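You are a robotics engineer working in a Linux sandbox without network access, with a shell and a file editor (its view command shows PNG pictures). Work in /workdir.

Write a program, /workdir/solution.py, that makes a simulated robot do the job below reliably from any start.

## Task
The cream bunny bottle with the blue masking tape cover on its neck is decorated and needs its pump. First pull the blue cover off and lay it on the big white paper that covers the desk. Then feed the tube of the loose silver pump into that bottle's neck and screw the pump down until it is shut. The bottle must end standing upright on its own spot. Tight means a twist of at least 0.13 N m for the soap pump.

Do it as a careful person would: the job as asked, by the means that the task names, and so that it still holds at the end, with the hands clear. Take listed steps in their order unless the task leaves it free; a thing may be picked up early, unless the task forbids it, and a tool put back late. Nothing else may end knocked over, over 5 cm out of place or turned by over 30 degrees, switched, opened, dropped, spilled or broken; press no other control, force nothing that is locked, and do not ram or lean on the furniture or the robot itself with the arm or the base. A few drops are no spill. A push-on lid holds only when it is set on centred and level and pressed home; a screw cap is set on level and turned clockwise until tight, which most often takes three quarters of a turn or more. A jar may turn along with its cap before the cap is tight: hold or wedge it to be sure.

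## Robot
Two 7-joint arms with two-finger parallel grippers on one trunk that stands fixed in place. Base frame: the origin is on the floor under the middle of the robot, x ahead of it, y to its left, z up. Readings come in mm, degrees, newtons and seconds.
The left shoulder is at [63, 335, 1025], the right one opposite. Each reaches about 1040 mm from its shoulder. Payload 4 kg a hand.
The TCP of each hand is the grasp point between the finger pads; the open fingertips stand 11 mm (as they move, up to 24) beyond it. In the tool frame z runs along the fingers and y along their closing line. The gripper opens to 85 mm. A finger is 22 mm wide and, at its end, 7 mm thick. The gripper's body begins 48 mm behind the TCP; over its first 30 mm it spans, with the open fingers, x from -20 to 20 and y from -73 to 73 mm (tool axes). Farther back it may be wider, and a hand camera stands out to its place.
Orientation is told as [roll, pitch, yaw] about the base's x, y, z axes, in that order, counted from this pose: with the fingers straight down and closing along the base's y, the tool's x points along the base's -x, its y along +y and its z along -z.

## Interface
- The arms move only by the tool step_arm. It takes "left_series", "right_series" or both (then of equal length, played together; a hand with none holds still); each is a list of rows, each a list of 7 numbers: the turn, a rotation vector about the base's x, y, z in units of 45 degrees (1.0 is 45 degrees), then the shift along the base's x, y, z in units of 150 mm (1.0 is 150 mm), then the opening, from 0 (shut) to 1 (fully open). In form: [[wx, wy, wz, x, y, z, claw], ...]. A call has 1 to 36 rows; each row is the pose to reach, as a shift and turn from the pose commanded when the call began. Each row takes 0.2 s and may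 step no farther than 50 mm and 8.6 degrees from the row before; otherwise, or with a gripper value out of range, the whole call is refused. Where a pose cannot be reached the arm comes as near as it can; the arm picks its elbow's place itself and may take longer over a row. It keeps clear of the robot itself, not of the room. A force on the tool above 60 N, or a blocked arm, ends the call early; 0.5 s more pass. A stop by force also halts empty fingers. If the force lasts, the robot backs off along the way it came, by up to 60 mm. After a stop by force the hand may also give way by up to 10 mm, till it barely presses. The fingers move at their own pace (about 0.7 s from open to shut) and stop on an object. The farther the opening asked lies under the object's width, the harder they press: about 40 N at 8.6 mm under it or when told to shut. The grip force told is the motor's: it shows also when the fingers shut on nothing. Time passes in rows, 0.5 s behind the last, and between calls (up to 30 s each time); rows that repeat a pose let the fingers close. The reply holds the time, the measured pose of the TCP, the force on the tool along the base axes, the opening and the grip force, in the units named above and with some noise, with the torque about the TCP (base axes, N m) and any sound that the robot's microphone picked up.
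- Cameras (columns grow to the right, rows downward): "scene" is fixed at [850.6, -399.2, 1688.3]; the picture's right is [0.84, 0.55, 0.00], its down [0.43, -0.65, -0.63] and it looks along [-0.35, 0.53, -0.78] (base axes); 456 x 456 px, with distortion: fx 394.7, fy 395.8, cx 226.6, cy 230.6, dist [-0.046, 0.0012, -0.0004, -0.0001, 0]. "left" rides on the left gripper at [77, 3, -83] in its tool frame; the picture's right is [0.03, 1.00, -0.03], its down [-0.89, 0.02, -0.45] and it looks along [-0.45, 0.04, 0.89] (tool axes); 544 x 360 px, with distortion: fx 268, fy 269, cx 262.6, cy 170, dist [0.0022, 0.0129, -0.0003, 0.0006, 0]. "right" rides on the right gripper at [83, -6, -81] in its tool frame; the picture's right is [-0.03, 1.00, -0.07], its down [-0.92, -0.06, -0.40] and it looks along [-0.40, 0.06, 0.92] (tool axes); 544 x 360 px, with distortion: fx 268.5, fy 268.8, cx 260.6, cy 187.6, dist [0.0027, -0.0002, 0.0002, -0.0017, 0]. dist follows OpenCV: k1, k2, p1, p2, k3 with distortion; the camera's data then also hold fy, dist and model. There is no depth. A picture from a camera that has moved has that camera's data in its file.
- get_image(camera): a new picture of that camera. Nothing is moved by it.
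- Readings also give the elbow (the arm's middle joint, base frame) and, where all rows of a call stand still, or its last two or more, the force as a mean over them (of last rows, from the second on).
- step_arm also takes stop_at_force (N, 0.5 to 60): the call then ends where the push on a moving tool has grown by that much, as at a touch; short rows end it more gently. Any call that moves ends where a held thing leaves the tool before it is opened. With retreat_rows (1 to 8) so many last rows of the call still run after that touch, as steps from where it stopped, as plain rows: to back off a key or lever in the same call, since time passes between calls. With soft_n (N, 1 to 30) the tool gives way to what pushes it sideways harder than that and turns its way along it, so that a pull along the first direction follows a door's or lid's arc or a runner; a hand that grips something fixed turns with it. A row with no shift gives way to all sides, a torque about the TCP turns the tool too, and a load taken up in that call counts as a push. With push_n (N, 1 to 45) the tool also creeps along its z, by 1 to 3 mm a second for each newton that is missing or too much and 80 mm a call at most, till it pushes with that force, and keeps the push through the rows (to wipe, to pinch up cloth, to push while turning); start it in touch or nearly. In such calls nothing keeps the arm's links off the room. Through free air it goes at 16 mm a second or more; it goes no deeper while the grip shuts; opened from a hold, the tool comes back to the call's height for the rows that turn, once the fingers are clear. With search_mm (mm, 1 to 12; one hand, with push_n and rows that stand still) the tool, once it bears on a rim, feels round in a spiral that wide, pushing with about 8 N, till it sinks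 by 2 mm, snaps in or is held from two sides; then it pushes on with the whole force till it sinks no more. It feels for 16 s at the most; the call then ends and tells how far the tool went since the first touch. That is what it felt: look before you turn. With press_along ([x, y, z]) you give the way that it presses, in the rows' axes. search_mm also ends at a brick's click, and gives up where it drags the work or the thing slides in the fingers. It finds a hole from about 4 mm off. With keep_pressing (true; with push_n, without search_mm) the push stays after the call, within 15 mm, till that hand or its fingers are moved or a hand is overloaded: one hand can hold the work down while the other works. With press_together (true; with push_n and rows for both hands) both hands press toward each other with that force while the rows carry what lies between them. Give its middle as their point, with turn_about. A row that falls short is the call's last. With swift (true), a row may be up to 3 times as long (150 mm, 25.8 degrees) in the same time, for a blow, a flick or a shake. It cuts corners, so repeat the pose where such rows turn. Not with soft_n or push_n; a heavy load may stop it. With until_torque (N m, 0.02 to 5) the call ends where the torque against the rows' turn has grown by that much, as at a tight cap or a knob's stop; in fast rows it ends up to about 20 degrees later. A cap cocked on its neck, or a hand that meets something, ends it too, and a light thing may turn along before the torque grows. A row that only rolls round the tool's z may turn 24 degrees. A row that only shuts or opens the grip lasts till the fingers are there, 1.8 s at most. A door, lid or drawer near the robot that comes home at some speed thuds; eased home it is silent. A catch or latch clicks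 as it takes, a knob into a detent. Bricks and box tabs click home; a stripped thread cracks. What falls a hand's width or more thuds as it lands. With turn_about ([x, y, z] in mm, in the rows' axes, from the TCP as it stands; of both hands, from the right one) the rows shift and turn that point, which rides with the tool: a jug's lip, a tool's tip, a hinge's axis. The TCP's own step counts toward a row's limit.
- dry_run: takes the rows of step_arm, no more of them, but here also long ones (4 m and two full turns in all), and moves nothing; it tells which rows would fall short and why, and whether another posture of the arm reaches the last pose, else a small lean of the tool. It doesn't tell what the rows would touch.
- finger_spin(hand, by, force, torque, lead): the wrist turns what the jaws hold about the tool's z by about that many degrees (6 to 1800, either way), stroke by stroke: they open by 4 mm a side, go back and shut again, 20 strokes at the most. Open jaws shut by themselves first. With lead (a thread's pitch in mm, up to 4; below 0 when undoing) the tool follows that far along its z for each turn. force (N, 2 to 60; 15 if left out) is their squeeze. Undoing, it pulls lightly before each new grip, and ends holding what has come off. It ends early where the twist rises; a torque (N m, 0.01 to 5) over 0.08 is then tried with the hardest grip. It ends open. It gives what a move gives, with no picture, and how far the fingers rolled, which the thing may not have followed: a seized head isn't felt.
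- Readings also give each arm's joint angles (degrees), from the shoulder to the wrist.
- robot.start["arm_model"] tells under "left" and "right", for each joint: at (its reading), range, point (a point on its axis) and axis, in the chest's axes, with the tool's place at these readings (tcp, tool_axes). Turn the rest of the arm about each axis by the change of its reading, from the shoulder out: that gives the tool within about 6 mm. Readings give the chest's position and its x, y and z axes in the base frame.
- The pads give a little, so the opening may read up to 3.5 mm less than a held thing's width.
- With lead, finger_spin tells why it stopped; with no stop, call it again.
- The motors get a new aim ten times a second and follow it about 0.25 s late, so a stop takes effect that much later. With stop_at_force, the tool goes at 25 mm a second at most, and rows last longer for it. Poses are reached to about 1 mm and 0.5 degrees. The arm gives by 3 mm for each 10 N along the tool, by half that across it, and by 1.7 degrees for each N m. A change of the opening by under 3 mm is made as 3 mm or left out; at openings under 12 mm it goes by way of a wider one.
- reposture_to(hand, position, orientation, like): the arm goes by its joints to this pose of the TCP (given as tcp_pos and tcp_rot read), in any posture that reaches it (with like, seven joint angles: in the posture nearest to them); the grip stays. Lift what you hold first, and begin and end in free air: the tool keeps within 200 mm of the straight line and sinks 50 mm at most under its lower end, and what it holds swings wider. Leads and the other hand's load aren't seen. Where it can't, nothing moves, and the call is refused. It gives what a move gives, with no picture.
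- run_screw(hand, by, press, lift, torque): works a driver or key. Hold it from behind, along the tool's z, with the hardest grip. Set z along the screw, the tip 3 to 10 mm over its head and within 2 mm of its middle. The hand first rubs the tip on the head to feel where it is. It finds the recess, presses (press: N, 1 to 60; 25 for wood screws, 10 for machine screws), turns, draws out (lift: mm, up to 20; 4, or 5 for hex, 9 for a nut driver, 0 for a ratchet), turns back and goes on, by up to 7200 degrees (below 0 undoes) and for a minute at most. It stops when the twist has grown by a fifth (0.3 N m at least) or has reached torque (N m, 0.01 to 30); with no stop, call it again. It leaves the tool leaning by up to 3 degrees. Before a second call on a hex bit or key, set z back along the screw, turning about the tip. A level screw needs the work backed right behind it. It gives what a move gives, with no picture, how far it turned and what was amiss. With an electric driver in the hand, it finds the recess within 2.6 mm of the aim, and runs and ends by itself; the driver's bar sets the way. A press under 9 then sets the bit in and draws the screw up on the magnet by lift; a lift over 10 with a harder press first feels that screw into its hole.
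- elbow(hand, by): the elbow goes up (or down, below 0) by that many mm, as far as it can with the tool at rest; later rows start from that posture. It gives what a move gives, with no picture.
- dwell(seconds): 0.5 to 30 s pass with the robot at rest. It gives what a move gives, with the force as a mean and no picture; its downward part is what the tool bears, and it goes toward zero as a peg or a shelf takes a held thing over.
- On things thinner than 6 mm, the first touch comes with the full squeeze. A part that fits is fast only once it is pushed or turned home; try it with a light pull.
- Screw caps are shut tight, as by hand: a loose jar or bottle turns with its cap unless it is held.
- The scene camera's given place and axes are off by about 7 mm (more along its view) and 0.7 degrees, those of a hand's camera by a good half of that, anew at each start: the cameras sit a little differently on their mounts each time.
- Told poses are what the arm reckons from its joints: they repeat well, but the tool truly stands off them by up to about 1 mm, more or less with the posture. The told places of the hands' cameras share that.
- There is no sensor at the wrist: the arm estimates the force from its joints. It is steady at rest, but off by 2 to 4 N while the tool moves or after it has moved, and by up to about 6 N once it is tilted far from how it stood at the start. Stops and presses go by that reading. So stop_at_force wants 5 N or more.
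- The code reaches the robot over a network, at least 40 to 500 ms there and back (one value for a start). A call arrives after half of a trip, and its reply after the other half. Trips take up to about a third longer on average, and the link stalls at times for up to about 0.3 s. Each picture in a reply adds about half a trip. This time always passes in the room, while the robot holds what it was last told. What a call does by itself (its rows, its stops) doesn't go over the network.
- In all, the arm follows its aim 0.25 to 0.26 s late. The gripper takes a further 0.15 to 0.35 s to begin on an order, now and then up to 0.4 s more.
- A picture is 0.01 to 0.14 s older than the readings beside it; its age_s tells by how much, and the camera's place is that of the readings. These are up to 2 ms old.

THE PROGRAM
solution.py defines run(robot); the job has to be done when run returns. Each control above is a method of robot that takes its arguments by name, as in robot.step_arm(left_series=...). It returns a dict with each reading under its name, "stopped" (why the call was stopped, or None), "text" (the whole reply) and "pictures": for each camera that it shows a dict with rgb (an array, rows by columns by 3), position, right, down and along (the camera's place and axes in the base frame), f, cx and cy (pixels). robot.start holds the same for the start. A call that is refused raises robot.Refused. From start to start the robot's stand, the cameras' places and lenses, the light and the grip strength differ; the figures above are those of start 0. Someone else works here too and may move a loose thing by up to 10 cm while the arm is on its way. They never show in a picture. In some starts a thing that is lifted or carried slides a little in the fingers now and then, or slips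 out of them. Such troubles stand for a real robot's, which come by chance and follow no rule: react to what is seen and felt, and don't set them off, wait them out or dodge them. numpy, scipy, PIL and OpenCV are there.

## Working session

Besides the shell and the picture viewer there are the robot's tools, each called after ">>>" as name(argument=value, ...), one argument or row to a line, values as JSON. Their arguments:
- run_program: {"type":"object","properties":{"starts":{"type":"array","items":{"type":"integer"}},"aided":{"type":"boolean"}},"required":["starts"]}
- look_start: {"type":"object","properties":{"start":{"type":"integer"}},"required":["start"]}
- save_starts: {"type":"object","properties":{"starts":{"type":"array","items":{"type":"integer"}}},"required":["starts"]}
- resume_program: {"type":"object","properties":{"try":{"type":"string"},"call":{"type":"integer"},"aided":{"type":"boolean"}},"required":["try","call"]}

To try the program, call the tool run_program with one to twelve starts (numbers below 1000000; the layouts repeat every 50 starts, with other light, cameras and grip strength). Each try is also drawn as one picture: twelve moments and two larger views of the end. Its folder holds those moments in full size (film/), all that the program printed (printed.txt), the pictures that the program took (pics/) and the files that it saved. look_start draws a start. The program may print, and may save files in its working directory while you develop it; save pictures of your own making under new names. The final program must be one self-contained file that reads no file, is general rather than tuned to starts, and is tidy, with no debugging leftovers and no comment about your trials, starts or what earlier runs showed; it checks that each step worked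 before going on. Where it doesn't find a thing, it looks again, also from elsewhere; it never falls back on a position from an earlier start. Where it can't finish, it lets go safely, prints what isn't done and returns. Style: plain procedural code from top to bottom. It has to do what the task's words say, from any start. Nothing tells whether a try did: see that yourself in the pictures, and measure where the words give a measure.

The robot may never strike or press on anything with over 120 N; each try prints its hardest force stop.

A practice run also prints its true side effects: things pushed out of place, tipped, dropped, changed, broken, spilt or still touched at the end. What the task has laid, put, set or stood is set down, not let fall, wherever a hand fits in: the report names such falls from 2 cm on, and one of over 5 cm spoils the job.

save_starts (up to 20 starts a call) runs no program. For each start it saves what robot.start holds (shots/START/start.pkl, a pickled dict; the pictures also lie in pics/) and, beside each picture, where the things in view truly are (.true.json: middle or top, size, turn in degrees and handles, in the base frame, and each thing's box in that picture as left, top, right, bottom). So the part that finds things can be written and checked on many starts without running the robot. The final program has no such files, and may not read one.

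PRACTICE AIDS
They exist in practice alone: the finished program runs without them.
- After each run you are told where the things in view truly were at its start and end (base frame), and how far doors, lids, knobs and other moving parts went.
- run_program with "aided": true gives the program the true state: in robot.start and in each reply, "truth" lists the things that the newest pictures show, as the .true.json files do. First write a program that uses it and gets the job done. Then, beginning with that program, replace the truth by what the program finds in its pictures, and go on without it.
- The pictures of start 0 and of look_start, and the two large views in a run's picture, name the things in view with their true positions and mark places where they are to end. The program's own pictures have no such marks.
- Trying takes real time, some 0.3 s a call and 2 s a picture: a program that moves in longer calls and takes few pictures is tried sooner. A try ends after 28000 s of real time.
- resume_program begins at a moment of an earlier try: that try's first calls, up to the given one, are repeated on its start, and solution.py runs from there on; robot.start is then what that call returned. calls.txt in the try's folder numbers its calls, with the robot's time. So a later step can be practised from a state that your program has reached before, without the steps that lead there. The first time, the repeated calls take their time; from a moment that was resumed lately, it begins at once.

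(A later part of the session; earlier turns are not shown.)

```bash
cd /workdir && cat dev/p5*.py dev/p6*.py dev/p7*.py
```

```text
# ---------------------------------------------------------------- moving the arms

def require(condition, trouble):
    if not condition:
        raise RuntimeError(trouble)


def pose(job, hand):
    turned = Rotation.from_euler("xyz", job["now"][hand + "_tcp_rot"], degrees=True).as_matrix()
    return np.array(job["now"][hand + "_tcp_pos"], float), turned @ FINGERS_DOWN


def gap(job, hand):
    return job["now"][hand + "_finger_gap"]


def look(job, camera):
    reply = job["robot"].get_image(camera=camera)
    view = make_view(camera, reply["pictures"][camera], pose(job, camera) if camera in HANDS else None)
    dev_view(job, camera, reply, view)  #D
    return corrected(view, job["mounts"]) if "mounts" in job else view


def follow(job, paths, **options):
    """Lead hands through lists of poses; gives the reason if they were stopped."""
    origins = {hand: pose(job, hand) for hand in paths}
    for first in range(0, max(map(len, paths.values())), 36):
        series = {}
        for hand, path in paths.items():
            place, axes = origins[hand]
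            series[hand + "_series"] = [
                np.r_[Rotation.from_matrix(a @ axes.T).as_rotvec(degrees=True) / 45, (p - place) / 150,
                      job["opening"][hand] / 85].tolist() for p, a in path[first:first + 36]]
            origins[hand] = path[:first + 36][-1]
        job["now"] = job["robot"].step_arm(**series, **options)
        dev_step(job, paths)  #D
        if job["now"]["stopped"]:
            return job["now"]["stopped"]
    return None


def glide(job, goals, pace=40, **options):
    """Move hands straight to their poses, by at most pace a row."""
    legs, rows = {}, 1
    for hand, (place, axes) in goals.items():
        here, held = pose(job, hand)
        shift, swing = place - here, Rotation.from_matrix(axes @ held.T).as_rotvec(degrees=True)
        legs[hand] = here, held, shift, swing
        rows = max(rows, int(np.ceil(max(np.linalg.norm(shift), 5.5 * np.linalg.norm(swing)) / pace)))
    shares = np.arange(1, rows + 1) / rows
    return follow(job, {hand: [(here + k * shift, turn(k * swing) @ held) for k in shares]
                        for hand, (here, held, shift, swing) in legs.items()}, **options)


def move(job, hand, place, axes=None, **options):
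    return glide(job, {hand: (place, pose(job, hand)[1] if axes is None else axes)}, **options)


def nudge(job, hand, shift, **options):
    return move(job, hand, pose(job, hand)[0] + shift, **options)


def arrive(job, hand, place, axes=None, within=2, **options):
    """Move through free air, and insist on getting there."""
    for _ in range(2):
        stopped = move(job, hand, place, axes, **options)
        if np.linalg.norm(pose(job, hand)[0] - place) < within:
            return
        require(not stopped, f"the {hand} hand was {stopped}")
    require(np.linalg.norm(pose(job, hand)[0] - place) < within + 3, f"the {hand} hand cannot reach its place")


def grip(job, hand, opening):
    job["opening"][hand] = opening
    follow(job, {hand: [pose(job, hand)] * 3})
    return gap(job, hand)


def pinch(job, opening, force):
    """Shut on a frail thing little by little, till the grip has about this force; gives its width, or 0."""
    for _ in range(30):
        grip(job, "right", opening + 4)
        width = grip(job, "right", opening)
        missing = force - job["now"]["right_gripper_force"]
        if abs(missing) < 2:
            return width
        opening = max(14, opening - np.clip(missing / 9, -1.2, 1.2))
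    return 0


def holding(job, hand):
    return job["now"][hand + "_gripper_force"] > 4 and gap(job, hand) > 3


def release(job, hand):
    """Open by degrees, so that no finger drags the thing along."""
    if holding(job, hand):
        for _ in range(2):
            grip(job, hand, min(85, gap(job, hand) + 4))
    grip(job, hand, 85 if hand == "left" else 55)


def chain(job, hand, joints):
    """Tool places and axes, and the joints' points and axes, for rows of joint angles."""
    model = job["model"][hand]
    turned, shift = np.tile(np.eye(3), (len(joints), 1, 1)), job["chest"]
    points, axles = [], []
    for point, axle, angles in zip(np.array(model["point"]), unit(model["axis"]), (joints - model["at"]).T):
        points.append(turned @ point + shift)
        axles.append(turned @ axle)
        turned = turned @ turn(angles[:, None] * axle)
        shift = points[-1] - turned @ point
    return (turned @ model["tcp"] + shift, turned @ np.transpose(model["tool_axes"]),
            np.stack(points, 1), np.stack(axles, 1))


def solve_joints(job, hand, place, axes, joints):
    """Joint angles for a pose from rows of guesses, the third joint kept; and their misfits."""
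    joints = np.array(joints, float)
    for _ in range(40):
        places, turned, points, axles = chain(job, hand, joints)
        error = np.hstack([(place - places) / 300, Rotation.from_matrix(axes @ turned.transpose(0, 2, 1)).as_rotvec()])
        rates = np.concatenate([np.cross(axles, places[:, None] - points) / 300, axles], 2)
        rates[:, 2] = 0
        step = (rates @ np.linalg.solve(rates.transpose(0, 2, 1) @ rates + 1e-3 * np.eye(6), error[..., None]))[..., 0]
        joints += np.degrees(step / np.maximum(1, np.abs(step).max(1, keepdims=True) / 0.4))
    return (joints + 180) % 360 - 180, np.linalg.norm(error, axis=1)


def best_posture(job, hand, place, axes):
    """Joint angles with the elbow up, the wrist untwisted and room to every limit."""
    guesses = list(itertools.product([10], [20], [0, -15, 15, -30, 30], [90], [-70, 0, 70], [-50, 50], [-150, 0, 150]))
    joints, misfit = solve_joints(job, hand, place, axes, guesses)
    low, high = np.transpose(job["model"][hand]["range"])
    margin = np.minimum(joints - low, high - joints).min(1)
    return joints[np.argmin(1e4 * misfit + 20 * np.maximum(0, 8 - margin) + np.abs(joints) @ [0.5, 0, 2, 0, 0.5, 0, 0])]


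def overreach(job, hand, place, axes, reach=REACH):
    """The level shift by which a pose lies beyond the arm's reach."""
    arm = place - WRIST * axes[:, 2] - job["chest"] - job["model"][hand]["point"][1]
    flat = arm * [1, 1, 0]
    return unit(flat) * max(0, np.linalg.norm(flat) - np.sqrt(max(reach ** 2 - arm[2] ** 2, 0)))


def raised(job, hand, place, axes, height, reach=REACH):
    place = place + max(0, height - place[2]) * UP
    return place - overreach(job, hand, place, axes, reach)


def swing_over(job, hand, place, axes, height):
    """Go by the joints, at the given height, to above a pose, in the posture that suits it."""
    posture = best_posture(job, hand, place, axes)
    for stride, reach in ((70, REACH - 25), (40, REACH - 60), (25, REACH - 100)):
        now = np.array(job["now"][hand + "_joint angles"])
        goal = solve_joints(job, hand, raised(job, hand, place, axes, height, reach), axes, [posture])[0][0]
        stages = np.linspace(now, goal, int(np.abs(goal - now).max() / stride) + 2)[1:]
        try:
            for joints, spot, turned in zip(stages, *chain(job, hand, stages)[:2]):
                job["now"] = job["robot"].reposture_to(
                    hand=hand, position=raised(job, hand, spot, turned, height, reach).tolist(), like=joints.tolist(),
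                    orientation=Rotation.from_matrix(turned @ FINGERS_DOWN).as_euler("xyz", degrees=True).tolist())
                dev_step(job, [hand], joints)  #D
                require(not job["now"]["stopped"], f"the {hand} hand was {job['now']['stopped']}")
            return
        except job["robot"].Refused:
            log("REFUSED", sys.exc_info()[1], np.round(joints))  #D
            move(job, hand, raised(job, hand, *pose(job, hand), height, reach - 40))
    arrive(job, hand, raised(job, hand, place, axes, height), axes)


def rise(job, hand, load=0):
    """Lift the hand, and what hangs from it by load, above everything on the desk."""
    for height, reach in ((190, REACH), (FREE_AIR + load, REACH - 30)):
        if pose(job, hand)[0][2] < job["foot"][2] + height - 5:
            move(job, hand, raised(job, hand, *pose(job, hand), job["foot"][2] + height, reach))


def travel(job, hand, place, axes, load=0):
    rise(job, hand, load)
    swing_over(job, hand, place, axes, job["foot"][2] + FREE_AIR + load)
    arrive(job, hand, place, axes)


def let_go(job, hand):
    """Open the hand, draw it back along its fingers and lift it."""
    release(job, hand)
    if pose(job, hand)[0][2] < job["foot"][2] + 220:
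        nudge(job, hand, -55 * pose(job, hand)[1][:, 2], pace=12)
    rise(job, hand)


# ---------------------------------------------------------------- looking round and finding room

# Balls (x, y, z, radius) in the tool frame that fill a hand, its camera and the wrist.
HAND_BALLS = np.array(
    [(x, side * y, z, radius) for side in (-1, 1)
     for x, y, z, radius in ((0, 36, -10, 13), (0, 48, -45, 20), (0, 45, -75, 22), (0, 25, -310, 50),
                             (-38, 20, -104, 18), (-38, 20, -122, 18), (62, 20, -168, 28))]
    + [(0, 0, -z, 47) for z in range(105, 340, 30)] + [(88, 0, -102, 30)], float)


def first_look(job):
    """Raise the hands and turn their cameras about till the blue cover is seen; gives its rough place."""
    height = job["chest"][2] + 215
    glide(job, {hand: (raised(job, hand, *pose(job, hand), height), pose(job, hand)[1]) for hand in HANDS})
    glide(job, {hand: (np.array([450, side * 200, height]), attitude(0, 75, False)) for hand, side in SIDES})
    views = [look(job, hand) for hand in HANDS]
    for ahead, aside, azimuth in ((560, 280, 0), (620, 170, 0), (560, 280, -35), (560, 280, 35)):
        for hand, side in SIDES:
            swing_over(job, hand, np.array([ahead, side * aside, height]), attitude(azimuth - 18 * side, 38), height)
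        views += [look(job, camera) for camera in HANDS + ("scene",)]
        cover = find_cover(views, needed=3, slack=3)
        if cover is not None:
            return cover, views
    raise RuntimeError("no bottle with a blue cover is to be seen")


def look_round(job, centre, sides=SIDES):
    """Views from the hands as they circle high above a point."""
    views = []
    for back, aside, up, azimuth, pitch in ((220, 140, 315, 30, 55), (380, 170, 350, 8, 32), (360, 450, 340, 40, 30),
                                            (230, 330, 320, 5, 55), (130, 450, 280, 60, 32), (80, 240, 260, 45, 45)):
        for hand, side in sides:
            if gap(job, hand) < 80:
                grip(job, hand, 85)
            place = centre + [-back, side * aside - 60, up]
            swing_over(job, hand, place, attitude(-side * azimuth, pitch), place[2])
            views.append(look(job, hand))
    return views


def on_bottle(job, height):
    """The point of the bottle's axis at a height given for the standard size."""
    return job["foot"] + height * job["size"] * UP


def survey(job):
    """Look at the desk from many sides; find the bottle, the pump and the free room."""
    if "mounts" in job:
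        views = look_round(job, on_bottle(job, COVER_MIDDLE)) + [look(job, "scene")]
    else:
        cover, views = first_look(job)
        views += look_round(job, cover)
        job["mounts"] = calibrate(views)
        views = [corrected(view, job["mounts"]) for view in views]
    cover = find_cover(views, needed=3)
    require(cover is not None, "the views of the blue cover do not agree")
    job["foot"] = np.array([cover[0], cover[1], find_desk_height(views, cover)])
    job["size"] = (cover[2] - job["foot"][2]) / COVER_MIDDLE
    job["desk"] = map_desk(views, job["foot"])
    job["space"] = free_space(job)
    job["pump"] = job["pump home"] = find_lying_pump(views, job["size"], job["foot"] - [80, 80, 0], 320)[:2]
    dev_survey(job, views)  #D


def search(job, find, name):
    """Look round for a thing that has gone astray; the left hand leaves the bottle if it is in the way."""
    for _ in range(2):
        sides = SIDES[1:] if holding(job, "left") else SIDES
        place = find(look_round(job, on_bottle(job, COVER_MIDDLE), sides) + [look(job, "scene")])
        log("search", name, None if place is None else place - job["foot"])  #D
        if holding(job, "left") and (place is None or place[1] > job["foot"][1] - 60):
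            let_go(job, "left")
        if place is not None:
            return place
    raise RuntimeError(f"the {name} is nowhere to be seen")


def free_space(job):
    """Distances to the nearest standing thing, the bottle aside, on a grid above the desk."""
    desk = job["desk"]
    heights = np.where(np.linalg.norm(desk["places"] - job["foot"], axis=2) > 70, desk["heights"], 0)
    levels = np.arange(0, 360, desk["cell"])
    return desk["cell"] * ndimage.distance_transform_edt(np.maximum(levels, 35) > heights[..., None])


def crowding(job, hand, poses, mind_bottle=False):
    """A cost that grows as the hand, in these poses, nears other things or the end of its reach."""
    balls = np.array([place + HAND_BALLS[:, :3] @ axes.T for place, axes in poses])
    cells = (balls - job["desk"]["corner"]) / job["desk"]["cell"]
    clear = ndimage.map_coordinates(job["space"], np.moveaxis(cells, -1, 0), order=1, cval=200)
    if mind_bottle:
        offsets = balls - job["foot"]
        beside = np.linalg.norm(offsets[..., :2], axis=2) - 42 * job["size"]
        clear = np.minimum(clear, np.maximum(beside, offsets[..., 2] - NECK_TOP * job["size"]))
    lack = max(0, 30 - (clear - HAND_BALLS[:, 3]).min())
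    return 0.1 * lack ** 2 + 30 * max(np.linalg.norm(overreach(job, hand, *each)) for each in poses)


def way_in(job, hand, place, axes, back):
    """Poses along the way down from free air and then along the fingers to a place."""
    hover = place - back * axes[:, 2]
    above = raised(job, hand, hover, axes, job["foot"][2] + FREE_AIR)
    return [(spot, axes) for spot in (*np.linspace(above, hover, 5), *np.linspace(hover, place, 4))]


# ---------------------------------------------------------------- the bottle and its cover

def cover_near(job, camera, expected, within):
    """The cover's middle if a new picture shows it about where it is expected, else None."""
    seen = cover_at_height(look(job, camera), expected)
    log("cover seen", camera, None if seen is None else seen - expected)  #D
    return seen if seen is not None and np.linalg.norm(seen - expected) < within else None


def bottle_grasp(job, shunned):
    """The left hand's pose at the bottle's foot, from the side that has room."""
    choices = []
    for azimuth in range(-114, -15, 2):
        place, axes = on_bottle(job, 21) - 10 * level(azimuth), attitude(azimuth, 24)
        cost = (crowding(job, "left", way_in(job, "left", place, axes, 45)) + 0.02 * (azimuth + 80) ** 2
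                + sum(100 * (abs(azimuth - other) < 20) for other in shunned))
        choices.append((cost, place, axes))
    log("left", min(choices, key=lambda choice: choice[0])[0])  #D
    return min(choices, key=lambda choice: choice[0])[1:]


def settle_bottle(job):
    """Loosen the left grip for a moment, so that the bottle stands flat again after a pull."""
    for _ in range(2):
        grip(job, "left", gap(job, "left") + 4)
    move(job, "left", *job["left grasp"], pace=2, stop_at_force=12)
    require(abs(grip(job, "left", 0) - FOOT_WIDTH * job["size"]) < 7, "the bottle has left the hand")


def hold_bottle(job):
    """Take the bottle by its foot with the left hand, while the right one watches that it stays put."""
    if holding(job, "left"):
        if job["mouth"] is None:
            settle_bottle(job)
        return
    shunned = []
    for _ in range(4):
        place, axes = job["left grasp"] = bottle_grasp(job, shunned)
        job["left azimuth"], job["mouth"] = bearing(axes[:, 2]), None
        hover = place - 45 * axes[:, 2]
        travel(job, "left", raised(job, "left", hover, axes, job["foot"][2] + 190), axes)
        for goal in (raised(job, "left", hover, axes, job["foot"][2] + 115), hover, place, place):
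            if job["covered"] and cover_near(job, "right", on_bottle(job, COVER_MIDDLE), 6) is None:
                break
            move(job, "left", goal, axes, pace=10, stop_at_force=12)
            if np.linalg.norm(pose(job, "left")[0] - goal) > 6:
                shunned.append(job["left azimuth"])
                break
        else:
            if abs(grip(job, "left", 0) - FOOT_WIDTH * job["size"]) < 7:
                return
        let_go(job, "left")
        if job["covered"]:
            survey(job)
    raise RuntimeError("the left hand gets no hold of the bottle")


def cover_grasp(job, cover, azimuth, pitch):
    axes = attitude(azimuth, pitch)
    return cover + 5.5 * job["size"] * UP - 16 * axes[:, 2], axes


def choose_spot(job, pitch):
    """Cost, place and hand azimuth for setting the cover on bare paper, away from the bottle and the pump."""
    desk, (collar, pump_axes) = job["desk"], job["pump"]
    places, room = desk["places"][::3, ::3].reshape(-1, 3), desk["room"][::3, ::3].ravel()
    pump = collar + np.outer(np.linspace(-125, 45, 12) * job["size"], pump_axes[:, 2])
    to_pump = np.linalg.norm(places[:, None] - pump, axis=2).min(1)
    to_bottle = np.linalg.norm(places - job["foot"], axis=1)
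    costs = (2 * np.maximum(0, 45 - room) + 2 * np.maximum(0, 65 - to_pump) + 0.1 * to_bottle
             + 2 * np.maximum(0, 50 - desk["paper"][::3, ::3].ravel()))
    usable = (room > 12) & (to_bottle > 90) & ((places - job["foot"]) @ level(job["left azimuth"]) > 0)
    choices = []
    for spot, cost in zip(places[usable] + 10 * job["size"] * UP, costs[usable]):
        for azimuth in range(-15, 61, 15):
            poses = [cover_grasp(job, spot + k * UP, azimuth, pitch) for k in (0, 60)]
            choices.append((cost + crowding(job, "right", poses, True) + 0.1 * abs(azimuth - 25), spot, azimuth))
    require(choices, "the paper has no free spot for the cover")
    return min(choices, key=lambda choice: choice[0])


def ease_off(job):
    """Draw the gripped cover up, never far ahead of how far it has come; true once it is free."""
    bottom, asked = pose(job, "right")[0][2], 0
    for _ in range(60):
        risen = pose(job, "right")[0][2] - bottom
        if risen > 36 or not holding(job, "right"):
            return risen > 36
        step = np.clip(risen + 9 - asked, 0, 6)
        asked += step
        if nudge(job, "right", step * UP, pace=1.5):
            asked = pose(job, "right")[0][2] - bottom
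    nudge(job, "right", -min(asked, 15) * UP, pace=1.5)
    return False


def pull_cover(job):
    """Pull the cover straight up off the neck; gives the hand's pitch."""
    hold_bottle(job)
    cover, choices = on_bottle(job, COVER_MIDDLE), []
    for pitch in (35, 45):
        spot_cost = choose_spot(job, pitch)[0]
        for azimuth in np.arange(job["left azimuth"] + 75, 91, 5):
            place, axes = cover_grasp(job, cover, azimuth, pitch)
            cost = crowding(job, "right", way_in(job, "right", place, axes, 60) + [(place + 45 * UP, axes)])
            choices.append((cost + spot_cost + 0.3 * abs(azimuth - 35) - 0.5 * pitch, azimuth, pitch))
    _, azimuth, pitch = min(choices)
    log("cover", min(choices))  #D
    place, axes = cover_grasp(job, cover, azimuth, pitch)
    job["opening"]["right"] = 60
    travel(job, "right", place - 60 * axes[:, 2], axes)
    seen = cover_near(job, "right", cover, 20)
    job["covered"] = seen is not None
    require(job["covered"], "the cover is not on the neck")
    arrive(job, "right", place + np.clip(seen - cover, -3, 3), axes, pace=15)
    width = COVER_WIDTH * job["size"]
    require(abs(pinch(job, width, job["pinch"]) - width) < 5, "the fingers missed the cover")
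    job["pinch"] = min(job["pinch"] + 1, COVER_GRIP + 4)
    require(ease_off(job), "the cover did not come off in the fingers")
    job["covered"] = False
    return pitch


def pick_cover_up(job):
    """Find the cover where it has fallen and take it again; gives the hand's pitch, None if it is out of reach."""
    cover = job["cover"] = search(job, lambda views: find_cover(views, slack=1.5), "cover")
    cost, azimuth, pitch = min(
        (crowding(job, "right", way_in(job, "right", *cover_grasp(job, cover, azimuth, pitch), 70), True)
         + 0.1 * abs(azimuth - 25) + abs(pitch - 45), azimuth, pitch)
        for azimuth, pitch in itertools.product(range(-60, 121, 10), (30, 35, 45, 55)))
    if cost > 150:
        return None
    place, axes = cover_grasp(job, cover, azimuth, pitch)
    job["opening"]["right"] = 60
    travel(job, "right", place - 70 * axes[:, 2], axes)
    cover = cover_near(job, "right", cover, 20)
    require(cover is not None, "the cover has moved on")
    arrive(job, "right", *cover_grasp(job, cover, azimuth, pitch), within=5, pace=10, stop_at_force=12)
    require(pinch(job, 1.25 * COVER_WIDTH * job["size"], COVER_GRIP - 3), "the fingers missed the cover")
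    require(ease_off(job), "the cover slipped out of the fingers")
    return pitch


def on_paper(job, place):
    cell = (place - job["desk"]["corner"])[:2, None] / job["desk"]["cell"]
    return place[2] < job["foot"][2] + 25 and ndimage.map_coordinates(job["desk"]["paper"], cell, order=1)[0] > 10


def set_down(job, name):
    """Lower what the right hand holds onto its resting place, and leave it there."""
    place, axes = job["rest"]
    for height in (60, 16):
        arrive(job, "right", place + height * UP, axes, pace=20)
        require(holding(job, "right"), f"the {name} slipped out of the fingers")
    move(job, "right", place - 12 * UP, axes, pace=1.5, stop_at_force=7)
    require(holding(job, "right"), f"the {name} slipped out of the fingers")
    release(job, "right")
    job["rest"] = None
    nudge(job, "right", 50 * UP, pace=15)


def move_cover(job):
    """Take the cover, from the neck or from where it fell, and lay it on the paper."""
    pitch = pull_cover(job) if job["covered"] else pick_cover_up(job)
    if pitch is None:
        require(on_paper(job, job["cover"]), "the cover has fallen out of reach")
        print("The cover has fallen onto the paper, out of reach, and is left there.")
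        return
    _, spot, azimuth = choose_spot(job, pitch)
    log("spot", _, spot - job["foot"], azimuth)  #D
    here = pose(job, "right")[0]
    place, axes = job["rest"] = cover_grasp(job, spot, azimuth, pitch)
    above = raised(job, "right", place, axes, here[2])
    if crowding(job, "right", [(each, axes) for each in np.linspace(here, above, 6)], here[2] < spot[2] + 100) > 10:
        travel(job, "right", place + 60 * UP, axes)
    else:
        arrive(job, "right", above, axes, pace=25)
    set_down(job, "cover")
    seen = cover_near(job, "right", spot, 40)
    require(seen is not None and on_paper(job, seen), "the cover did not stay on the paper")
    job["cover"] = seen


def check_cover(job):
    """See that the cover still lies on the paper, and lay it there again if not."""
    rise(job, "right")
    swing_over(job, "right", job["cover"] - 200 * level(45), attitude(45, 45), job["foot"][2] + FREE_AIR)
    seen = cover_near(job, "right", job["cover"], 120)
    if seen is None or not on_paper(job, seen):
        move_cover(job)
```

```bash
cd /workdir && cat dev/p8*.py dev/p9*.py dev/devlog.py
```

```text
# ---------------------------------------------------------------- setting the pump in

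def collar_grasp(collar, azimuth, back=0.0):
    """The right hand's pose at the upright collar, or drawn back from it."""
    axes = attitude(azimuth, SIDE_PITCH)
    return collar + (COLLAR_BITE + 0.25 * back) * UP - back * level(azimuth) - 13 * axes[:, 2], axes


def choose_stroke(job):
    """The azimuths between which the right hand has room to swing round the neck."""
    collar = on_bottle(job, COLLAR_SHUT)
    azimuths = np.arange(round(job["left azimuth"]) + 80, 96, 3)
    costs = [crowding(job, "right", [collar_grasp(collar, a, back) for back in (0, 25, 50, 70)]
                      + [collar_grasp(collar + 70 * level(a - 90) + 50 * UP, a, 30)]) for a in azimuths]
    spans = [(max(costs[i:j + 1]) - 0.6 * (azimuths[j] - azimuths[i])
              + 0.004 * (azimuths[j] + azimuths[i] - 80) ** 2, j, i)
             for i, j in itertools.combinations(range(len(azimuths)), 2) if 20 <= azimuths[j] - azimuths[i] <= 54]
    _, first, last = min(spans)
    log("stroke", azimuths[first], azimuths[last], azimuths[0], np.round(costs))  #D
    return float(azimuths[first]), float(azimuths[last])


def measure_mouth(job):
    """Find the middle of the open mouth with the hand turned as it will be to set the pump in."""
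    mouth = on_bottle(job, NECK_TOP)
    place, axes = collar_grasp(mouth, job["stroke"][0])
    job["opening"]["right"] = 85
    travel(job, "right", place + 60 * UP - 50 * axes[:, 2], axes)
    views = [look(job, "right")]
    for shift in (50 * UP - 60 * level(job["stroke"][0] + 50), 12 * UP):
        arrive(job, "right", place + shift, axes, pace=25)
        views.append(look(job, "right"))
    fits = [fit_shape(views, NECK, job["size"], mouth, np.eye(3), slack * np.eye(3)) for slack in (2, 5)]
    found, _, support = max(fits, key=lambda fit: fit[2])
    log("mouth", found - mouth, support, dev_mouth(found))  #D
    require(support > 0.3, "the open mouth is not to be made out")
    return found


def pump_grasp(collar, pump_axes, pitch=90 - SIDE_PITCH, camera_up=False):
    """The right hand's pose at the lying collar; by default such that the pump can be set in."""
    axes = attitude(bearing(-pump_axes[:, 2]), pitch + np.degrees(pump_axes[2, 2]), camera_up)
    return collar + COLLAR_BITE * pump_axes[:, 2] - 13 * axes[:, 2], axes


def pick_cost(job, *grasp):
    return crowding(job, "right", way_in(job, "right", *pump_grasp(*grasp), 0), True)


def lost_pump(job, views):
    """The collar of the lying pump, or None; near its first place less proof will do."""
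    home = np.r_[job["pump home"][0][:2], job["foot"][2]]
    near = find_lying_pump(views, job["size"], home, 140)
    far = find_lying_pump(views, job["size"], job["foot"] - [80, 80, 0], 380)
    log("lost pump", near[2], far[2], dev_pump(*near[:2])[:50], dev_pump(*far[:2]))  #D
    if max(near[2] + 0.03, far[2]) < 0.2:
        return None
    job["pump"] = (near if near[2] + 0.03 > far[2] else far)[:2]
    return job["pump"][0]


def pick_pump(job, *style):
    """Take the lying pump by its collar, looking again on the way down, and lift it."""
    job["opening"]["right"], views = 60, []
    place, axes = pump_grasp(*job["pump"], *style)
    log("pick", pick_cost(job, *job["pump"], *style), style)  #D
    travel(job, "right", raised(job, "right", place, axes, place[2] + 150), axes)
    for height in (60, 20, 0):
        views = views[-1:] + [look(job, "right")]
        collar, pump_axes, support = fit_lying_pump(views, job["size"], *job["pump"], 2)
        log("pump seen", collar - job["pump"][0], support, edge_support(views[-1:], PUMP, job["size"], collar, pump_axes)[0], dev_pump(collar, pump_axes))  #D
        require(support > 0.2 and edge_support(views[-1:], PUMP, job["size"], collar, pump_axes)[0] > 0.25,
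                "the pump is not where it lay")
        job["pump"] = collar, pump_axes
        place, axes = pump_grasp(collar, pump_axes, *style)
        arrive(job, "right", place + height * UP, axes, pace=10, stop_at_force=14)
    job["collar width"] = grip(job, "right", 0)
    require(abs(job["collar width"] - COLLAR_WIDTH * job["size"]) < 4, "the fingers missed the pump's collar")
    place, axes = job["rest"] = pose(job, "right")
    job["held"] = (collar - place) @ axes * [1, 0, 1], axes.T @ pump_axes
    nudge(job, "right", 60 * UP, pace=12)


def fetch_pump(job):
    """Carry a pump that lies awkwardly back to where it lay at first."""
    collar, pump_axes = job["pump"]
    home, home_axes = job["pump home"]
    choices = []
    for style, askew in itertools.product([(pitch, True) for pitch in range(45, 106, 15)]
                                          + [(pitch, False) for pitch in range(75, 136, 15)], range(-90, 91, 15)):
        goal = home, turn((bearing(home_axes[:, 2]) + askew - bearing(pump_axes[:, 2])) * UP) @ pump_axes
        cost = pick_cost(job, collar, pump_axes, *style) + pick_cost(job, *goal, *style)
        if cost < pick_cost(job, home, home_axes) + 150:
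            choices.append((cost + 0.1 * pick_cost(job, *goal) + 0.3 * abs(askew), style, goal))
    require(choices, "the pump lies out of reach")
    _, style, goal = min(choices, key=lambda choice: choice[0])
    pick_pump(job, *style)
    place, axes = job["rest"] = pump_grasp(*goal, *style)
    travel(job, "right", place + 60 * UP, axes)
    set_down(job, "pump")
    job["pump"] = goal


def held_pump(job):
    """Collar and axes of the pump in the right hand."""
    place, axes = pose(job, "right")
    return place + axes @ job["held"][0], axes @ job["held"][1]


def measure_held_pump(job):
    """See how the pump sits in the right hand, where it may have slid."""
    require(abs(gap(job, "right") - job["collar width"]) < 5, "the pump's collar slipped out of the fingers")
    place, axes = pose(job, "right")
    views, (collar, pump_axes) = [look(job, "right")], held_pump(job)
    log("held before", dev_pump(collar, pump_axes))  #D
    fits = [fit_shape(views, PUMP, job["size"], collar, pump_axes, axes.T * [[slack], [0.7], [slack]],
                      [1.5 * slack * axes[:, 1], 2 * slack * pump_axes[:, 2]]) for slack in (1.2, 4, 8)]
    collar, pump_axes, support = fits[int(np.argmax([fit[2] for fit in fits] + np.array([0.04, 0, 0])))]
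    log("held", job["held"][0], (collar - place) @ axes, np.array([fit[2] for fit in fits]), dev_pump(collar, pump_axes))  #D
    require(support > 0.2, "the pump is not to be made out in the hand")
    job["held"] = (collar - place) @ axes, axes.T @ pump_axes


def upright_pose(job, collar):
    """The right hand's pose that holds the pump upright with its collar at a place."""
    offset, held_axes = job["held"]
    pitch = np.degrees(np.arctan2(-held_axes[2, 2], held_axes[0, 2]))
    require(-10 < pitch - SIDE_PITCH < 20, "the pump has swung round in the fingers")
    axes = attitude(job["stroke"][0], pitch)
    return collar - axes @ offset, axes


def feed_tube(job):
    """Hang the pump over the mouth and lower the tube through it."""
    mouth, length = job["mouth"], TUBE_LENGTH * job["size"]
    travel(job, "right", *upright_pose(job, mouth + (length + 30) * UP), load=70)
    for aside in np.outer([0, 0, 5, -5], level(job["stroke"][0])):
        for height in (25, 10):
            measure_held_pump(job)
            arrive(job, "right", *upright_pose(job, mouth + (length + height) * UP + aside), pace=10)
        if not nudge(job, "right", -40 * UP, pace=3, stop_at_force=7):
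            measure_held_pump(job)
            collar, pump_axes = held_pump(job)
            inside = np.linalg.norm(np.cross(mouth - collar, pump_axes[:, 2])) < 11
            log("tube off", np.linalg.norm(np.cross(mouth - collar, pump_axes[:, 2])))  #D
            if inside and not move(job, "right", *upright_pose(job, mouth + 40 * UP), pace=5, stop_at_force=8):
                return
        nudge(job, "right", (mouth[2] + length + 25 - held_pump(job)[0][2]) * UP, pace=10)
    raise RuntimeError("the tube does not go into the neck")


def pump_on_neck(job):
    """Look whether a pump that has left the fingers stands in the neck."""
    job["pump"] = job["mouth"], np.eye(3)
    with contextlib.suppress(RuntimeError):
        stand_back(job)
        job["turned"] = 0
        return True
    rise(job, "right")
    return False


def insert_pump(job):
    """Fetch the pump and feed its tube into the neck, till the collar rests on it."""
    if job["pump is"] == "taken" and pump_on_neck(job):
        return
    if job["pump is"] != "as found":
        job["pump is"] = "astray"
        search(job, lambda views: lost_pump(job, views), "pump")
        if pick_cost(job, *job["pump"]) > pick_cost(job, *job["pump home"]) + 60 or not holding(job, "left"):
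            fetch_pump(job)
    hold_bottle(job)
    if job["mouth"] is None:
        job["stroke"] = choose_stroke(job)
        job["mouth"] = measure_mouth(job)
    job["pump is"] = "astray"
    pick_pump(job)
    job["pump is"] = "taken"
    feed_tube(job)
    job["rest"] = upright_pose(job, job["mouth"])
    measure_held_pump(job)
    for height, pace in ((30, 4), (-8, 1.5)):
        move(job, "right", *upright_pose(job, job["mouth"] + height * UP), pace=pace, stop_at_force=7)
        require(holding(job, "right"), "the pump slipped out of the fingers")
    job["rest"] = None
    seat_collar(job)


def seat_collar(job):
    """Press the gripped collar lightly and feel round till it sinks onto the thread."""
    log("depth", (held_pump(job)[0] - job["mouth"]) / job["size"])  #D
    if held_pump(job)[0][2] > job["mouth"][2]:
        follow(job, {"right": [pose(job, "right")] * 3}, push_n=8, search_mm=4, press_along=[0, 0, -1])
    else:
        nudge(job, "right", -6 * UP, pace=1, stop_at_force=6)
    job["pump"], job["turned"] = held_pump(job), 0
    look(job, "right"); log("depth", (held_pump(job)[0] - job["mouth"]) / job["size"], dev_pump(*job["pump"]))  #D


# ---------------------------------------------------------------- screwing it down

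def measure_standing_pump(job):
    """See how high the pump stands on the neck and where its spout points."""
    views, (collar, expected) = [look(job, "right")], job["pump"]
    collar = fit_shape(views, COLLAR + HEAD, job["size"], collar, np.eye(3), np.diag([1.5, 1.5, 3]))[0]
    spout = max(range(0, 360, 3), key=lambda a: edge_support(views, SPOUT, job["size"], collar, turn(a * UP), blur=1)[0]
                + 0.05 * level(a) @ expected[:, 0])
    collar, axes, support = fit_shape(views, COLLAR + HEAD + SPOUT, job["size"], collar, turn(spout * UP),
                                      np.eye(3), np.diag([1, 1, 3]))
    log("standing", collar - job["mouth"], support, edge_support(views, SPOUT, job["size"], collar, axes)[0], wrapped(bearing(expected[:, 0]) - bearing(axes[:, 0])), dev_pump(collar, axes))  #D
    require(support > 0.33, "the pump is not to be seen on the neck")
    job["turned"] += wrapped(bearing(expected[:, 0]) - bearing(axes[:, 0]))
    job["pump"] = collar, axes


def note_turn(job, angle):
    job["turned"] += angle
    job["pump"] = job["pump"][0] - THREAD_LEAD * angle / 360 * UP, turn(-angle * UP) @ job["pump"][1]


def twist(job, hand):
    """The torque about the bottle's axis that a hand feels."""
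    lever = (pose(job, hand)[0] - job["mouth"]) / 1000
    return job["now"][hand + "_wrist_torque"][2] + np.cross(lever, job["now"][hand + "_force"])[2]


def twist_between_hands(job):
    """The clockwise torque from pump to bottle, with the offset that the readings have in this pose."""
    readings = []
    for _ in range(4):
        job["now"] = job["robot"].dwell(seconds=0.5)
        readings += [twist(job, "right"), -twist(job, "left")]
    log("twists", np.array(readings))  #D
    return np.mean(readings)


def turn_collar(job, angle, **options):
    """Swing the gripping hand clockwise round the neck; gives the reason if it was stopped."""
    place, axes = pose(job, "right")
    centre = place + axes @ (job["held"][0] * [1, 0, 1])
    path = [(centre + turn(-a * UP) @ (place - centre) - THREAD_LEAD * a / 360 * UP, turn(-a * UP) @ axes)
            for a in np.linspace(0, angle, int(abs(angle) / 1.5) + 2)[1:]]
    stopped = follow(job, {"right": path}, **options)
    note_turn(job, bearing(axes[:, 2]) - bearing(pose(job, "right")[1][:, 2]))
    log("turned", job["turned"], twist(job, "left"), twist(job, "right"), job["now"]["left_force"], job["now"]["right_gripper_force"])  #D
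    return stopped


def push_spout_past(job):
    """Push the spout round with the shut fingertips, past the side from which the hand grips."""
    azimuth, (collar, pump_axes) = job["stroke"][0], job["pump"]
    axes, toward, left = attitude(azimuth, SIDE_PITCH), -level(azimuth), level(azimuth + 90)
    hub = collar + 39 * job["size"] * UP - 24 * axes[:, 2]
    arc = [(33 * np.cos(a), (33 if a > 0 else 70) * np.sin(a) - 8) for a in np.radians(np.arange(-60, 69, 4))]
    path = [(hub + out * toward + across * left, axes) for out, across in arc]
    arrive(job, "right", path[0][0] + 55 * toward, axes, pace=15)
    grip(job, "right", 0)
    arrive(job, "right", path[0][0], axes, pace=10)
    follow(job, {"right": path}, stop_at_force=10)
    note_turn(job, wrapped(bearing(pump_axes[:, 0]) - azimuth - 120))
    nudge(job, "right", 50 * toward - 5 * left, pace=12)


def stand_back(job):
    """Draw the open hand clear of the spout, swing it back to where a stroke begins, and look."""
    collar, first, azimuth = job["pump"][0], job["stroke"][0], bearing(pose(job, "right")[1][:, 2])
    back = SPOUT_REACH * job["size"] + 10
    grip(job, "right", job["collar width"] + 14)
    if pose(job, "right")[0][2] > collar[2] + 80:
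        travel(job, "right", *collar_grasp(collar, first, back + 10))
        azimuth = first
    move(job, "right", *collar_grasp(collar, azimuth, back), pace=15)
    follow(job, {"right": [collar_grasp(collar, a, back) for a in np.linspace(azimuth, first, 10)]})
    measure_standing_pump(job)


def spout_side(job):
    """How far the spout is past the side from which a stroke begins, clockwise."""
    return wrapped(job["stroke"][0] + 180 - bearing(job["pump"][1][:, 0]))


def take_collar(job):
    """Grip the collar anew where a stroke begins, with the spout out of the way."""
    for _ in range(3):
        if abs(spout_side(job)) < 52:
            push_spout_past(job)
            stand_back(job)
    require(abs(spout_side(job)) >= 52, "the spout stays in the hand's way")
    collar, pump_axes = job["pump"]
    arrive(job, "right", *collar_grasp(collar, job["stroke"][0]), pace=12)
    width = grip(job, "right", job["collar width"] - job["squeeze"])
    require(abs(width - job["collar width"]) < 3, "the fingers missed the collar")
    place, axes = pose(job, "right")
    job["held"] = (collar - place) @ axes, axes.T @ pump_axes


def screw_stroke(job):
    """Turn the collar by one swing of the hand; gives the torque if it came to a stop, else 0."""
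    swing, slack = job["stroke"][0] - job["stroke"][1], twist(job, "left")
    parts = int(np.ceil(swing / 18))
    for _ in range(parts):
        if turn_collar(job, swing / parts, until_torque=0.5) or slack - twist(job, "left") > TIGHT:
            turn_collar(job, 4)
            if slack - twist(job, "left") > TIGHT / 2:
                loaded = twist_between_hands(job)
                grip(job, "right", job["collar width"] + 14)
                return loaded - twist_between_hands(job)
    return 0


def screw_pump(job):
    """Turn the collar clockwise, stroke by stroke, till it is down and bears the torque."""
    if not holding(job, "right"):
        stand_back(job)
    for _ in range(30):
        if not holding(job, "right"):
            take_collar(job)
        if job["pump"][0][2] > job["mouth"][2] + 2 or job["turned"] > 600:
            seat_collar(job)
        torque = screw_stroke(job)
        expected = job["turned"]
        stand_back(job)
        log("STROKE", torque, job["turned"], expected)  #D
        if torque > TIGHT and job["pump"][0][2] < job["mouth"][2] - (1 if job["turned"] > 250 else 5):
            print(f"The pump is shut after {job['turned']:.0f} degrees, with {torque:.2f} N m.")
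            return
        if torque > TIGHT:
            take_collar(job)
            turn_collar(job, -20)
            seat_collar(job)
        elif job["turned"] < expected - 12:
            job["squeeze"] += 4
    raise RuntimeError("the pump does not come tight")


# ---------------------------------------------------------------- the job

def leave_bottle(job):
    """Slide the bottle back if it has crept, take the left hand away, and see that it stands on its spot."""
    crept = (job["pump"][0] - job["foot"]) * [1, 1, 0]
    if np.linalg.norm(crept) > 6:
        nudge(job, "left", -crept, pace=2, stop_at_force=15)
    let_go(job, "left")
    job["pump"] = on_bottle(job, COLLAR_SHUT), job["pump"][1]
    measure_standing_pump(job)
    require(np.linalg.norm(job["pump"][0] - on_bottle(job, COLLAR_SHUT)) < 15, "the bottle is off its spot")


def free_right_hand(job):
    """Put down what the right hand still carries, and take the hand away."""
    if job["rest"] is not None and holding(job, "right"):
        place, axes = job["rest"]
        if np.linalg.norm((pose(job, "right")[0] - place)[:2]) > 15:
            with contextlib.suppress(RuntimeError, job["robot"].Refused):
                travel(job, "right", place + 60 * UP, axes, load=70)
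        nudge(job, "right", (place[2] - 12 - pose(job, "right")[0][2]) * UP, pace=2, stop_at_force=7)
    job["rest"] = None
    let_go(job, "right")


def keep_trying(job, step, tries):
    for _ in range(tries - 1):
        try:
            return step(job)
        except (RuntimeError, job["robot"].Refused) as trouble:
            print("Trying again, as", trouble)
            log("TROUBLE", trouble)  #D
        free_right_hand(job)
    return step(job)


def clear_away(job):
    """Let go with both hands and draw them up and back, well clear of the work."""
    free_right_hand(job)
    let_go(job, "left")
    for hand, side in reversed(SIDES):
        place = on_bottle(job, COVER_MIDDLE) + [-240, side * 180 - 40, 300]
        with contextlib.suppress(RuntimeError, job["robot"].Refused):
            swing_over(job, hand, place, attitude(-side * 30, 50), place[2])


def run(robot):
    warnings.simplefilter("ignore")
    job = {"robot": robot, "now": robot.start, "model": robot.start["arm_model"],
           "chest": np.array(robot.start["chest position"], float), "opening": {"left": 85, "right": 85},
           "covered": True, "pump is": "as found", "rest": None, "turned": 0, "squeeze": 6, "pinch": COVER_GRIP}
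    dev_start(job)  #D
    steps = [("finding the bottle", survey, 1),
             ("laying the cover on the paper", move_cover, 6),
             ("feeding the pump into the neck", insert_pump, 6),
             ("screwing the pump shut", screw_pump, 3),
             ("leaving the bottle upright on its spot", leave_bottle, 1),
             ("the last check of the cover", check_cover, 3)]
    try:
        while steps:
            keep_trying(job, *steps[0][1:])
            steps.pop(0)
        print("Done.")
    except (RuntimeError, ValueError, robot.Refused) as trouble:
        print(f"Stopped, as {trouble}. Not done: " + "; ".join(step[0] for step in steps) + ".")
    except Exception:  #D
        dev_crash()  #D
    if "foot" in job:
        clear_away(job)
    dev_end(job)  #D


import sys, pickle, traceback, time
DEV = {"truth": {}, "views": [], "t0": time.time()}
np.set_printoptions(precision=2, suppress=True, linewidth=250)
def log(*a):
    with open("log.txt", "a") as f: print(*[round(float(x), 2) if isinstance(x, (float, np.floating)) else x for x in a], file=f)
def dev_truth(r):
    t = r.get("truth") or []
    if isinstance(t, dict): t = t.get("things", [])
    for x in t: DEV["truth"][x["name"]] = x
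def dev_start(job): dev_truth(job["now"])
def dev_view(job, camera, reply, view):
    dev_truth(reply)
    log("  view", len(DEV["views"]), camera)
    DEV["views"].append(dict(view, rgb=cv2.imencode(".png", view["rgb"])[1], visible=cv2.imencode(".png", view["visible"])[1], truth=dict(DEV["truth"]), tool=pose(job, "right"), gap=gap(job, "right"), held=job.get("held"), where=traceback.extract_stack()[-3].name))
def dev_step(job, hands, like=None):
    r = job["now"]; dev_truth(r); T = DEV["truth"]
    for h in hands:
        p, R = pose(job, h)
        log("   ", h[0], r["t"], p - job.get("foot", 0), "az %.1f pt %.1f" % (bearing(R[:, 2]), -np.degrees(np.arcsin(R[2, 2]))), "F", r[h + "_force"], "M", r[h + "_wrist_torque"][2], "gap", r[h + "_finger_gap"], round(job["opening"][h], 1), r[h + "_gripper_force"], "q", np.round(r[h + "_joint angles"]).astype(int), "" if like is None else np.round(like).astype(int))
    for l in r["text"].split("\n"):
        if l and not l.startswith(("t:", "left_", "right_", "chest", "right joints allow", "left joints allow")): log("      !", l[:300])
def dev_size():
    return DEV["truth"]["soap dispenser bottle"]["size"][2] / 145
def dev_pump(c, A):
    T = DEV["truth"]
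    if "soap pump plunger" not in T or "soap pump" not in T: return ""
    a = -unit(T["soap pump plunger"]["axis"]); t = np.array(T["soap pump"]["centre"]) + 52.2 * dev_size() * a
    b = T["soap dispenser bottle"]
    return "| err %s axis err %s yaw %s tilt %s h %.1f pl %s btilt %s byaw %s" % (c - t, np.degrees(A[:, 2] - a), T["soap pump"]["yaw"], T["soap pump"]["tilt"], (t[2] - b["foot_top_z"][0]) / dev_size(), T["soap pump plunger"]["now"], b["tilt"], b["yaw"])
def dev_mouth(m):
    b = DEV["truth"].get("soap dispenser bottle")
    return "" if not b else "| err %s tilt %s" % (m - [*b["centre"][:2], b["centre"][2] + b["size"][2] / 2], b["tilt"])
def dev_survey(job, views):
    log("survey", job["foot"], job["size"], job["pump"][0] - job["foot"], dev_mouth(job["foot"] + 145 * job["size"] * UP), dev_pump(*job["pump"]), time.time() - DEV["t0"])
def dev_twist(job):
    out = []
    for _ in range(3):
        job["now"] = job["robot"].dwell(seconds=0.5); out.append([twist(job, h) for h in HANDS])
    log("    twist L,R", np.array(out).T.ravel(), job["now"]["left_force"], job["now"]["right_force"])
def dev_crash():
    print(traceback.format_exc()[-600:])
def dev_end(job):
    log("end", job["now"]["t"], time.time() - DEV["t0"])
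    pickle.dump({"views": DEV["views"], "job": {k: v for k, v in job.items() if k not in ("robot", "space", "now")}}, open("dev.pkl", "wb"))
def load_job(robot, d):
    job = pickle.load(open('/workdir/runs/%s/dev.pkl' % d, 'rb'))['job']
    job.update(robot=robot, now=robot.dwell(seconds=0.5)); job["space"] = free_space(job)
    job["opening"] = {h: 0 if job["now"][h + "_gripper_force"] > 5 else gap(job, h) for h in HANDS}
    return job
```

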